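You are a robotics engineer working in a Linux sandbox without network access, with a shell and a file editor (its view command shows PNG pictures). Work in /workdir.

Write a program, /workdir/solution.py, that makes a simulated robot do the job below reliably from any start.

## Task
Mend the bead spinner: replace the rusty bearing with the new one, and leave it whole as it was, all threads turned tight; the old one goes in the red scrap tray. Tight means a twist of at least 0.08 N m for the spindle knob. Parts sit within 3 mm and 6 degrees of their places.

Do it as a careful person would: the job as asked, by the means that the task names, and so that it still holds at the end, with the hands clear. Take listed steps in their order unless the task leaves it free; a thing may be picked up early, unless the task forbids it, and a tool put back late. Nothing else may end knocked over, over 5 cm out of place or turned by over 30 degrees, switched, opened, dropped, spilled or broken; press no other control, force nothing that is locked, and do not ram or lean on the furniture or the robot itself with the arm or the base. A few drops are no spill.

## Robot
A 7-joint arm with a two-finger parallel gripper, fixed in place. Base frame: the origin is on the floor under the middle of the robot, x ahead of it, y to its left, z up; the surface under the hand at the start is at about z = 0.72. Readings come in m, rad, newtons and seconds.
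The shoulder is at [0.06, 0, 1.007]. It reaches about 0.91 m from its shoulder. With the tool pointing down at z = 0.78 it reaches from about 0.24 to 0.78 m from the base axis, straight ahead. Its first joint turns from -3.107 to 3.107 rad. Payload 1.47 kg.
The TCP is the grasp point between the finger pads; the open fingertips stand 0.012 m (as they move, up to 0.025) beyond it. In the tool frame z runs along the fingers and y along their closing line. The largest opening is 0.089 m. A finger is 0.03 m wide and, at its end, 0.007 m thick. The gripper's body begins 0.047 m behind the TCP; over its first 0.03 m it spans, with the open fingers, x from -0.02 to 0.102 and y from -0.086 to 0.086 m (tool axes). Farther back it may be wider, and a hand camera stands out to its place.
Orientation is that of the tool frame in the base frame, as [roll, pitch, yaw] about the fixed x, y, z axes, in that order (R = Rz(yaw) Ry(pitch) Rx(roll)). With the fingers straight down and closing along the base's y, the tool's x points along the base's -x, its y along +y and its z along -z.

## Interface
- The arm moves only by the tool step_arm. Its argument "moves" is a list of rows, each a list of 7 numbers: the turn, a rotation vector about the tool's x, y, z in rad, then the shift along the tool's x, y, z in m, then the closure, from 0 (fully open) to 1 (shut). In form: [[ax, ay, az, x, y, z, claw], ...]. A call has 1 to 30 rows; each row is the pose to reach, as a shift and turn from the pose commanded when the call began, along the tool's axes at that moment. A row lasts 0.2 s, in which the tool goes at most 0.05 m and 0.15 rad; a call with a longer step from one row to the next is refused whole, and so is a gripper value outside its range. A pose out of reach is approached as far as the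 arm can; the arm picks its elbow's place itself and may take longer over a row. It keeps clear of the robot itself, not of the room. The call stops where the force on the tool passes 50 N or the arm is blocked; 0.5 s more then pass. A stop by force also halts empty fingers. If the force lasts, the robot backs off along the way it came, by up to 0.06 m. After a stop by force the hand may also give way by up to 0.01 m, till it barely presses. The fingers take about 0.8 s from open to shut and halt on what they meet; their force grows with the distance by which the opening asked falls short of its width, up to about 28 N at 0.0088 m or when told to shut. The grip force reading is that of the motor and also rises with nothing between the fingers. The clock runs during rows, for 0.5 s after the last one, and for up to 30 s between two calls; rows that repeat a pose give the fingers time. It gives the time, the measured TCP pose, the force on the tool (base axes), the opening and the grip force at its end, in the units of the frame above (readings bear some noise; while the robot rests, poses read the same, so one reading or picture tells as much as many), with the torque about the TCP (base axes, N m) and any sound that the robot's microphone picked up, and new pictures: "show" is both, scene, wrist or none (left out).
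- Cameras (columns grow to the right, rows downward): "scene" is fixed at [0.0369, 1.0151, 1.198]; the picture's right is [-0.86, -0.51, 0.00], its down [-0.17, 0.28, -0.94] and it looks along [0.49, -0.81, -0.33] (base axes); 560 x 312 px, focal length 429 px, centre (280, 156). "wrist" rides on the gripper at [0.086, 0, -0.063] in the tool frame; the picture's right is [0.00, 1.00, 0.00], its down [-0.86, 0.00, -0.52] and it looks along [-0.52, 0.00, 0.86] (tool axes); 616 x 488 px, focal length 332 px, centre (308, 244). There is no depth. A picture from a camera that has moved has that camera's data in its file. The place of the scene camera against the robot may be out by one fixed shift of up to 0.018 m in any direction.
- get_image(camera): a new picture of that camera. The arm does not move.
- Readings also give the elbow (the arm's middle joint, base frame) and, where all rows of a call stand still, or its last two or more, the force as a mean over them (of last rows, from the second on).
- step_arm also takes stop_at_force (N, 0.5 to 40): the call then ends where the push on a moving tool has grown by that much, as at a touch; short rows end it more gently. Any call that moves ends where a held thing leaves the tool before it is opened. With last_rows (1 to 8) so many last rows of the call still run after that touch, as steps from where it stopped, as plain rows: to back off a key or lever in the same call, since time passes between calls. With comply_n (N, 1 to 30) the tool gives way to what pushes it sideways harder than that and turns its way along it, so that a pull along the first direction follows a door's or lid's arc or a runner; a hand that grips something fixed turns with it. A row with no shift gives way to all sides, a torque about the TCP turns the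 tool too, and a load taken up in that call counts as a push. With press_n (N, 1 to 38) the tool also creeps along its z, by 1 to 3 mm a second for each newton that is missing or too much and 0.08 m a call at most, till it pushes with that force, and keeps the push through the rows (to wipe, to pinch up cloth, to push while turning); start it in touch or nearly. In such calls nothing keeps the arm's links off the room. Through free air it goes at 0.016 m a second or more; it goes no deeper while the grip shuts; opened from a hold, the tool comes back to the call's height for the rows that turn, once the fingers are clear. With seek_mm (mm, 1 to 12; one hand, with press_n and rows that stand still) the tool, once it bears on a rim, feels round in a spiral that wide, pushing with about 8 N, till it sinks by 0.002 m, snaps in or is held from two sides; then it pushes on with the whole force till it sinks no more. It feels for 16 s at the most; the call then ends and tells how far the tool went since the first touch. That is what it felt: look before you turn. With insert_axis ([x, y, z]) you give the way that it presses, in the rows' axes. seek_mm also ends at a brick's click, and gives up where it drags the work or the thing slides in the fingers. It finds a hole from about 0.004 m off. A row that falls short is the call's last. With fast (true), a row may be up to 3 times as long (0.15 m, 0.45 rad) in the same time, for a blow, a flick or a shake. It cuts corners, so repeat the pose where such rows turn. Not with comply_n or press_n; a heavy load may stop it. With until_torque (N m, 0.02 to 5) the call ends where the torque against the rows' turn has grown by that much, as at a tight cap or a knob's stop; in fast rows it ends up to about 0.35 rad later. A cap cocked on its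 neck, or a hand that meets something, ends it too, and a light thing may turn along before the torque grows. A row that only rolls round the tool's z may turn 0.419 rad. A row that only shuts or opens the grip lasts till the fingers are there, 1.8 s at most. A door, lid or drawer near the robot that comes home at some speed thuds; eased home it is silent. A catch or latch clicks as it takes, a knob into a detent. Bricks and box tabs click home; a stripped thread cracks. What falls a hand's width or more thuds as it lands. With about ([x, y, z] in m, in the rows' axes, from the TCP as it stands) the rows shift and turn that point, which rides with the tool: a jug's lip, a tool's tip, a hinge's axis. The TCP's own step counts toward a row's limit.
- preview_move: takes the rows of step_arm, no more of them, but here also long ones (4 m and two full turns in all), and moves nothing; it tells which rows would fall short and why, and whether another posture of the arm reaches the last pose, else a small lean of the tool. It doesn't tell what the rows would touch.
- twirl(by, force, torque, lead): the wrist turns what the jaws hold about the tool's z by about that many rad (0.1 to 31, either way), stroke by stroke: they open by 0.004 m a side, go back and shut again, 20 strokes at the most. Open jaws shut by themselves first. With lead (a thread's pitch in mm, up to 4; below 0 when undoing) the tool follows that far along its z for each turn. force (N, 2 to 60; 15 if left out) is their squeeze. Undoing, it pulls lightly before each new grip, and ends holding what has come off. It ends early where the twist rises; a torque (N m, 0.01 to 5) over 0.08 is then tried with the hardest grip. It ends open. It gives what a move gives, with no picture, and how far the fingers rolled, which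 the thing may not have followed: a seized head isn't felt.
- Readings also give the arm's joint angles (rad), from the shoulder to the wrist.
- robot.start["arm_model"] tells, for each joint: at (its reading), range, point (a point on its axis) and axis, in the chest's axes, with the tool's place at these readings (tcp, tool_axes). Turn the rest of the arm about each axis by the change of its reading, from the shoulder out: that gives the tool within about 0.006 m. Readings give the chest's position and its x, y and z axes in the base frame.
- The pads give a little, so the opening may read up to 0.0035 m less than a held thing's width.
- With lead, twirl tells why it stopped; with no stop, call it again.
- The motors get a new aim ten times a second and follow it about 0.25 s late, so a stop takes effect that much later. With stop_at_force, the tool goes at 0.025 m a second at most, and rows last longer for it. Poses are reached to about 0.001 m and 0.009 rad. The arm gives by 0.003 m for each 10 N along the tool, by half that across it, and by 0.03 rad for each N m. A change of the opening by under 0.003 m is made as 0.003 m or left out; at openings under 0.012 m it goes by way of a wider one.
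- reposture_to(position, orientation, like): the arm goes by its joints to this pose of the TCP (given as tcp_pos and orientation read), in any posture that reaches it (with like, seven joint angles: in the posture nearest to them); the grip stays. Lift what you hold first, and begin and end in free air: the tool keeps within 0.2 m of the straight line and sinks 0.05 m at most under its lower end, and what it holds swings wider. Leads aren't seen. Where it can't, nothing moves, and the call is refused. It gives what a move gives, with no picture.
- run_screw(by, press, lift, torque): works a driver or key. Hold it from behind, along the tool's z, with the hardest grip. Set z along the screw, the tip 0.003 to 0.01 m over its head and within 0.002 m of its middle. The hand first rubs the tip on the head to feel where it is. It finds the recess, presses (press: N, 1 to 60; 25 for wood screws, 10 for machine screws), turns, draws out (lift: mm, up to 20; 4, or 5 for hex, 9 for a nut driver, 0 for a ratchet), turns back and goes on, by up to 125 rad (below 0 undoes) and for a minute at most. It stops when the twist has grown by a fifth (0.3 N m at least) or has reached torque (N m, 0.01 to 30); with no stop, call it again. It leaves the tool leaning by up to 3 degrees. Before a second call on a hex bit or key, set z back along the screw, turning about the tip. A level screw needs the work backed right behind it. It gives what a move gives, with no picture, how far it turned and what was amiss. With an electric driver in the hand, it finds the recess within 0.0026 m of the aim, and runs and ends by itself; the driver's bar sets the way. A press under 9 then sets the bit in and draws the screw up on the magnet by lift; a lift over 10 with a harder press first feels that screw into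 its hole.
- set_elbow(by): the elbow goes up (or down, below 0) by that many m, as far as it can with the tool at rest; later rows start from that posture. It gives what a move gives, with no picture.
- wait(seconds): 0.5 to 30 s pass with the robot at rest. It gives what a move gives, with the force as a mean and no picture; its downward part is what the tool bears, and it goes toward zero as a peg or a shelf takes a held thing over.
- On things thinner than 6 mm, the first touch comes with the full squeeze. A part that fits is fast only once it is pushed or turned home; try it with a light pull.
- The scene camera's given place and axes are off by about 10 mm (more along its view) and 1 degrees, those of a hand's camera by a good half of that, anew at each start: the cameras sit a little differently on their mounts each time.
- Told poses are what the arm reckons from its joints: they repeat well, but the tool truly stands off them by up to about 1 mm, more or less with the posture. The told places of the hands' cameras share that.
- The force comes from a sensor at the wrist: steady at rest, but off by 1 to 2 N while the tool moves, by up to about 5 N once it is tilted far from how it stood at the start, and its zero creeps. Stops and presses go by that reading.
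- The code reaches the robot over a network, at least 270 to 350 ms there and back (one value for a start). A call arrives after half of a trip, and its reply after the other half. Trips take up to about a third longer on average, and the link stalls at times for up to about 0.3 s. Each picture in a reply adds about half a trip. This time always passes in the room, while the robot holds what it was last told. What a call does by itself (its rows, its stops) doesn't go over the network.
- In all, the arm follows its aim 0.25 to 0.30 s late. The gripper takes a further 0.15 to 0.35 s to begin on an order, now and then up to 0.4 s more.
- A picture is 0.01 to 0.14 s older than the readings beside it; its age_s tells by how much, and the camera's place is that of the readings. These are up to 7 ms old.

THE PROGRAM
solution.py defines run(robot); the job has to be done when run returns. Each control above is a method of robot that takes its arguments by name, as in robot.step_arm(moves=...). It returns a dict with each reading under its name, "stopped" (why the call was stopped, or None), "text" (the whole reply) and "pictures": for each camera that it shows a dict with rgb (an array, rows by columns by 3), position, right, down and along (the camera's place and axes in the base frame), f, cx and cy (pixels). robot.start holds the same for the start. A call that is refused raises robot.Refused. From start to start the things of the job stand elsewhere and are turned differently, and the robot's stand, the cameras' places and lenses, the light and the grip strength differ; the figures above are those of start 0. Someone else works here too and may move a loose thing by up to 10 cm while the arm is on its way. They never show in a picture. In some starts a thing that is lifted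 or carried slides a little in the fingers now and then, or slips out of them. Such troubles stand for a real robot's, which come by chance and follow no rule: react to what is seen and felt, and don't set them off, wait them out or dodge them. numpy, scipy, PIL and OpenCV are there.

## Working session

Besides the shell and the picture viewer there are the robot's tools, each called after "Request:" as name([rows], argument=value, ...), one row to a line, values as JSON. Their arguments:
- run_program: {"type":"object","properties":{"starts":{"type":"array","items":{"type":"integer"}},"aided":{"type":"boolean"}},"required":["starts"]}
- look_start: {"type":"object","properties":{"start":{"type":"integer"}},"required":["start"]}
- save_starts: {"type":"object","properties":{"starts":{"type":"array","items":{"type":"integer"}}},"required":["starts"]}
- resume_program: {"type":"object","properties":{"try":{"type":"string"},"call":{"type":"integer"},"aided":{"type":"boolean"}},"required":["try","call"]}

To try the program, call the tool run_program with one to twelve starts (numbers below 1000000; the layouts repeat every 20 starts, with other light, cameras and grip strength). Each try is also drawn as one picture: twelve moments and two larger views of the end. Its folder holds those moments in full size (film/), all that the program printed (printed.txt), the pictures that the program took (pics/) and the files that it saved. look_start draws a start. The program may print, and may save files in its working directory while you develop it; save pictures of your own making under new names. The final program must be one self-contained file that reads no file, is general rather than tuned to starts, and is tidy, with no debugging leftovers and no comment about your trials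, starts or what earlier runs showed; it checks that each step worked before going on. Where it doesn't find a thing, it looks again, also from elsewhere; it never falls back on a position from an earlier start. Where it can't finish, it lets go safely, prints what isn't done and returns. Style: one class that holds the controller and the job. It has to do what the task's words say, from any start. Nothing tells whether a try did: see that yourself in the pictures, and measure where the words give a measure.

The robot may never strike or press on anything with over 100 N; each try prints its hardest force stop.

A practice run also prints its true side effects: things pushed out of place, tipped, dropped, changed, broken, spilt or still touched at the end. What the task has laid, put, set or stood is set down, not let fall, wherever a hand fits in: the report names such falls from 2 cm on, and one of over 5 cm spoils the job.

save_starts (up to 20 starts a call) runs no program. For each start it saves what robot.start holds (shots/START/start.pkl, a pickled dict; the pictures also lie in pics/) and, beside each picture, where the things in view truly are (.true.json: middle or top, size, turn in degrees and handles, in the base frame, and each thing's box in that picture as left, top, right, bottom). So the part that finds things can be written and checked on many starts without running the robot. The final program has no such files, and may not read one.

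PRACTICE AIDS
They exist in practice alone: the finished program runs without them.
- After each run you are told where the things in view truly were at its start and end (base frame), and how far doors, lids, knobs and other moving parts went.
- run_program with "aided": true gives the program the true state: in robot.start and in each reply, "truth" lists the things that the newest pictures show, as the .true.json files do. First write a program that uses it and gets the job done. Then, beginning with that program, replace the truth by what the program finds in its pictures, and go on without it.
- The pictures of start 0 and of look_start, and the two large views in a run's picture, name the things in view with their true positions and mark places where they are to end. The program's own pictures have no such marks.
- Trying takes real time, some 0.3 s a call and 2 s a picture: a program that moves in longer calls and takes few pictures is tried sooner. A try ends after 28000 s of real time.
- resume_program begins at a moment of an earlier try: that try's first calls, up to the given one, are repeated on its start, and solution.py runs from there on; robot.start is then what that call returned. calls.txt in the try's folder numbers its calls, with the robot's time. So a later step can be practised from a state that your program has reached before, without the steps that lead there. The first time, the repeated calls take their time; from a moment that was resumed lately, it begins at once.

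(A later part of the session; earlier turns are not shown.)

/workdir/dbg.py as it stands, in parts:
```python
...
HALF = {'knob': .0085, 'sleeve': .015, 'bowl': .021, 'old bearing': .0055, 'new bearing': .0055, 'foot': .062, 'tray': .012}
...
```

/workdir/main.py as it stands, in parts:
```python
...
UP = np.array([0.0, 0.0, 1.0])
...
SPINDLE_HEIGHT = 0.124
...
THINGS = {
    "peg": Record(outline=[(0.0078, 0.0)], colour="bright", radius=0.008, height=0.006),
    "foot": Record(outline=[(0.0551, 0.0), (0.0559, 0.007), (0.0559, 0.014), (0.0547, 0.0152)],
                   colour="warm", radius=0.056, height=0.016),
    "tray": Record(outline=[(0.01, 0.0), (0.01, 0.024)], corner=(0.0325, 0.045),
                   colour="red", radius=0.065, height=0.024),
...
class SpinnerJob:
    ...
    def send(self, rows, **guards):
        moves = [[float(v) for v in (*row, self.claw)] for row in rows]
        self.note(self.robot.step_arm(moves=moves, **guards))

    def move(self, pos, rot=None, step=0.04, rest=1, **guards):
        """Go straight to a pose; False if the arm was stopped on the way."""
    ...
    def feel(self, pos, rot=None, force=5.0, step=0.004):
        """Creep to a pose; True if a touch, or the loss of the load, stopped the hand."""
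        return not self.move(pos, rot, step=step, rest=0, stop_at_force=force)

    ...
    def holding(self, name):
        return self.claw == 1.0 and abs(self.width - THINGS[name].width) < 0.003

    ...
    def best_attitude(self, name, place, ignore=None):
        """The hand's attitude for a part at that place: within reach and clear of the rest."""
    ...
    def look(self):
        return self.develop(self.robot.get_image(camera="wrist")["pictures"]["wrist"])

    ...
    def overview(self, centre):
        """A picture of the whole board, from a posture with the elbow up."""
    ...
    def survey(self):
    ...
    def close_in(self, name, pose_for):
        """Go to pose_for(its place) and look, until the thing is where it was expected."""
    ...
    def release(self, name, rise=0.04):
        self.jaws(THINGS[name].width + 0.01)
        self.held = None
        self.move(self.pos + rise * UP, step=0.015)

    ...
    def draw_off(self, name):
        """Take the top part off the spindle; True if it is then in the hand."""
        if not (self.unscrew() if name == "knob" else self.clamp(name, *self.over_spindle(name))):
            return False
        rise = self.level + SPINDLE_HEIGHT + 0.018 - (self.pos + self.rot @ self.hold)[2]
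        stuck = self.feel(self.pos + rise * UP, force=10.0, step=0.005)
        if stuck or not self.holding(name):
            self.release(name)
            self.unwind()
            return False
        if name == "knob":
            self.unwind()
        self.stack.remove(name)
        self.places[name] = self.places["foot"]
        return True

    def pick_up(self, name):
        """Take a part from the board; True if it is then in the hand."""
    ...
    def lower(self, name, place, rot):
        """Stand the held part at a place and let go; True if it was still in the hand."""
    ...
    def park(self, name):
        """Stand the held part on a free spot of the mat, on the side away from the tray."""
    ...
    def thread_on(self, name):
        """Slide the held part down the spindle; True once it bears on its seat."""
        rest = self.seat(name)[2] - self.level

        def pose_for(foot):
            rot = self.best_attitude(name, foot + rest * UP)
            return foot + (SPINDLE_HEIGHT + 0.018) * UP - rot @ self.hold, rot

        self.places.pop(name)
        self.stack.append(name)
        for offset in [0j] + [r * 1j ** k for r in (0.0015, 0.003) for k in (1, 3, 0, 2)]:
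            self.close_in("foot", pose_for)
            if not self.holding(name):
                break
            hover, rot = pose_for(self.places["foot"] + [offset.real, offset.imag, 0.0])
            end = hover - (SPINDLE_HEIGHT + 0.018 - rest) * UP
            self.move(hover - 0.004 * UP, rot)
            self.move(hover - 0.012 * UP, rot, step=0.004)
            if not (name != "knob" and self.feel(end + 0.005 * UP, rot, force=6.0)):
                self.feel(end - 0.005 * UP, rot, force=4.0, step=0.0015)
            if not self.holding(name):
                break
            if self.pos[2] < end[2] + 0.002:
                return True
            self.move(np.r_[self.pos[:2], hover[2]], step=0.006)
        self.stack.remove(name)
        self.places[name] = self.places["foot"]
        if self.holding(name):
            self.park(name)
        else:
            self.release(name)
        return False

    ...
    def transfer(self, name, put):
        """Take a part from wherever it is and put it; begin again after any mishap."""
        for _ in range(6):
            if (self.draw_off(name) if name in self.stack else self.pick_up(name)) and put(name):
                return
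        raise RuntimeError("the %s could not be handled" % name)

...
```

```bash
cd /workdir; python3 - <<'E'
import re
s=open('main.py').read()
s=s.replace("""        self.places.pop(name)
        self.stack.append(name)
        for offset""","""        self.places.pop(name)
        for offset""").replace("""            if self.pos[2] < end[2] + 0.002:
                return True""","""            if self.pos[2] < end[2] + 0.002:
                self.stack.append(name)
                return True""").replace("""        self.stack.remove(name)
        self.places[name] = self.places["foot"]
        if self.holding(name):""","""        self.places[name] = self.places["foot"]
        if self.holding(name):""")
open('main.py','w').write(s)
E
cat > x1.py <<'E'

class X(Dbg):
    quiet = False
    def p(s, *a):
        line = '%6.1f #%d ' % (s.reply['time_s'], s.ncall) + ' '.join(map(str, a))
        open('full.txt', 'a').write(line + '\n')
        if a and a[0] == 'X': print(line[2:], flush=True)
    def relt(s, name):
        c, tilt, yaw = s.T[name]; return (s.rot.T @ (c - HALF[name] * UP - s.pos) - s.hold) * 1000
    def insertion(s, name, trials):
        rest = THINGS[name].seat + (.006 if name == 'knob' else 0)
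        def pose_for(foot):
            rot = s.best_attitude(name, foot + rest * UP)
            return foot + (SPINDLE_HEIGHT + 0.018) * UP - rot @ s.hold, rot
        for method, off in trials:
            s.close_in('foot', pose_for)
            if not s.holding(name): s.p('X', 'lost', name); return False
            f0 = s.T['foot'][0].copy(); t0 = s.reply['time_s']
            hover, rot = pose_for(s.places['foot'] + [off[0] / 1000, off[1] / 1000, 0])
            end = hover - (SPINDLE_HEIGHT + 0.018 - rest) * UP
            s.move(hover - .004 * UP, rot); s.move(hover - .012 * UP, rot, step=.004)
            out = []
            for k in range(3):
                s.feel(end - .004 * UP, rot, force=4., step=.002 if s.pos[2] - end[2] < .02 else .004) if k == 0 else s.feel(np.r_[s.pos[:2], end[2] - .004], rot, force=4., step=.002 if s.pos[2] - end[2] < .02 else .004)
                out.append('f%.1f' % ((s.pos[2] - end[2]) * 1000))
                if s.pos[2] < end[2] + .002 or k == 2: break
                ax = (s.rot.T @ -UP).tolist()
                try:
                    if method == 'seek': s.send([np.zeros(6)] * 3, press_n=6, seek_mm=4, insert_axis=ax)
                    elif method == 'comp': s.send([np.zeros(6)] * 10, press_n=6, comply_n=1, insert_axis=ax)
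                except s.robot.Refused as e: s.p('X', 'refused', e); break
                s.p('TEXT', s.reply['text'])
                out.append('%s%.1f%s F%s tilt%.1f [%s]' % (method[0].upper(), (s.pos[2] - end[2]) * 1000, ((s.pos - hover)[:2] * 1000).round(1), s.reply['ft_force'], np.degrees(Rotation.from_matrix(rot.T @ s.rot).magnitude()), (s.stopped or '')[:60]))
                if s.pos[2] < end[2] + .002: break
            s.p('X', name, method, off, ' '.join(out), 'F', s.reply['ft_force'][:2], 'foot', ((s.T['foot'][0] - f0) * 1000)[:2].round(), 'rel', s.relt(name).round(1), 'dt %.0f' % (s.reply['time_s'] - t0))
            s.move(np.r_[s.pos[:2], hover[2]], step=.006)
        return True
    def insertions(s, method):
        s.survey()
        offs = [(0, 0), (1.5, 0), (0, 2), (-3, 0), (2.5, -2.5)]
        for name in ('knob', 'sleeve', 'bowl', 'old bearing'):
            for _ in range(4):
                if (s.draw_off(name) if name in s.stack else s.pick_up(name)): break
            s.places.pop(name)
            ok = s.insertion(name, [(method, o) for o in offs])
            s.places[name] = s.places['foot']
            if not ok: return
            s.park(name)
    def carries(s):
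        s.survey()
        for n in ('knob', 'sleeve'): s.transfer(n, s.park)
        names = ['knob', 'sleeve']; home = {n: s.places[n].copy() for n in names}
        for k in range(20):
            name = ('knob', 'sleeve')[k % 2]; fast = (k // 2) % 2 == 0
            if name not in names: continue
            c, tilt, yaw = s.T[name]
            if tilt > 10:
                s.p('X', name, 'lies', c, tilt, yaw); names.remove(name); s.overview(s.mat.middle); continue
            s.places[name] = np.r_[c[:2], s.level]
            try:
                if not s.pick_up(name): s.p('X', name, 'pick failed', s.T[name]); continue
            except RuntimeError as e: s.p('X', name, e, s.T[name]); names.remove(name); continue
            out = [s.relt(name).round()]; s.look()
            top = np.r_[s.pos[:2], s.level + .17]; v = .02 if fast else .005
            for goal, st in ((top, v), (top + [-.03, -.1, 0], 1.5 * v), (np.r_[home[name][:2], top[2]], 1.5 * v)):
                ok = s.move(goal, step=st); out.append(s.relt(name).round())
                if not ok: out.append(s.stopped[:18]); break
            s.look()
            s.p('X', name, 'fast' if fast else 'slow', *out, '' if s.holding(name) else ('LOST', s.T[name]))
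            if s.holding(name): s.lower(name, home[name], s.rot)
            else: s.release(name); s.robot.wait(seconds=2); s.overview(s.mat.middle)
def run(robot):
    j = X(robot); z = round(robot.start['tcp_pos'][2], 3)
    try:
        if z in (1.099, 1.049, 1.084): j.insertions('seek')
        elif z in (1.036, 1.035, 1.074, 1.088): j.insertions('comp')
        else: j.carries()
    except Exception: print(traceback.format_exc()[-600:])
    finally:
        j.look(); pickle.dump(j.log, open('log.pkl', 'wb'))
E
cat main.py dbg.py x1.py > solution.py; python3 -c "import solution"
```

```text
(no output)
```

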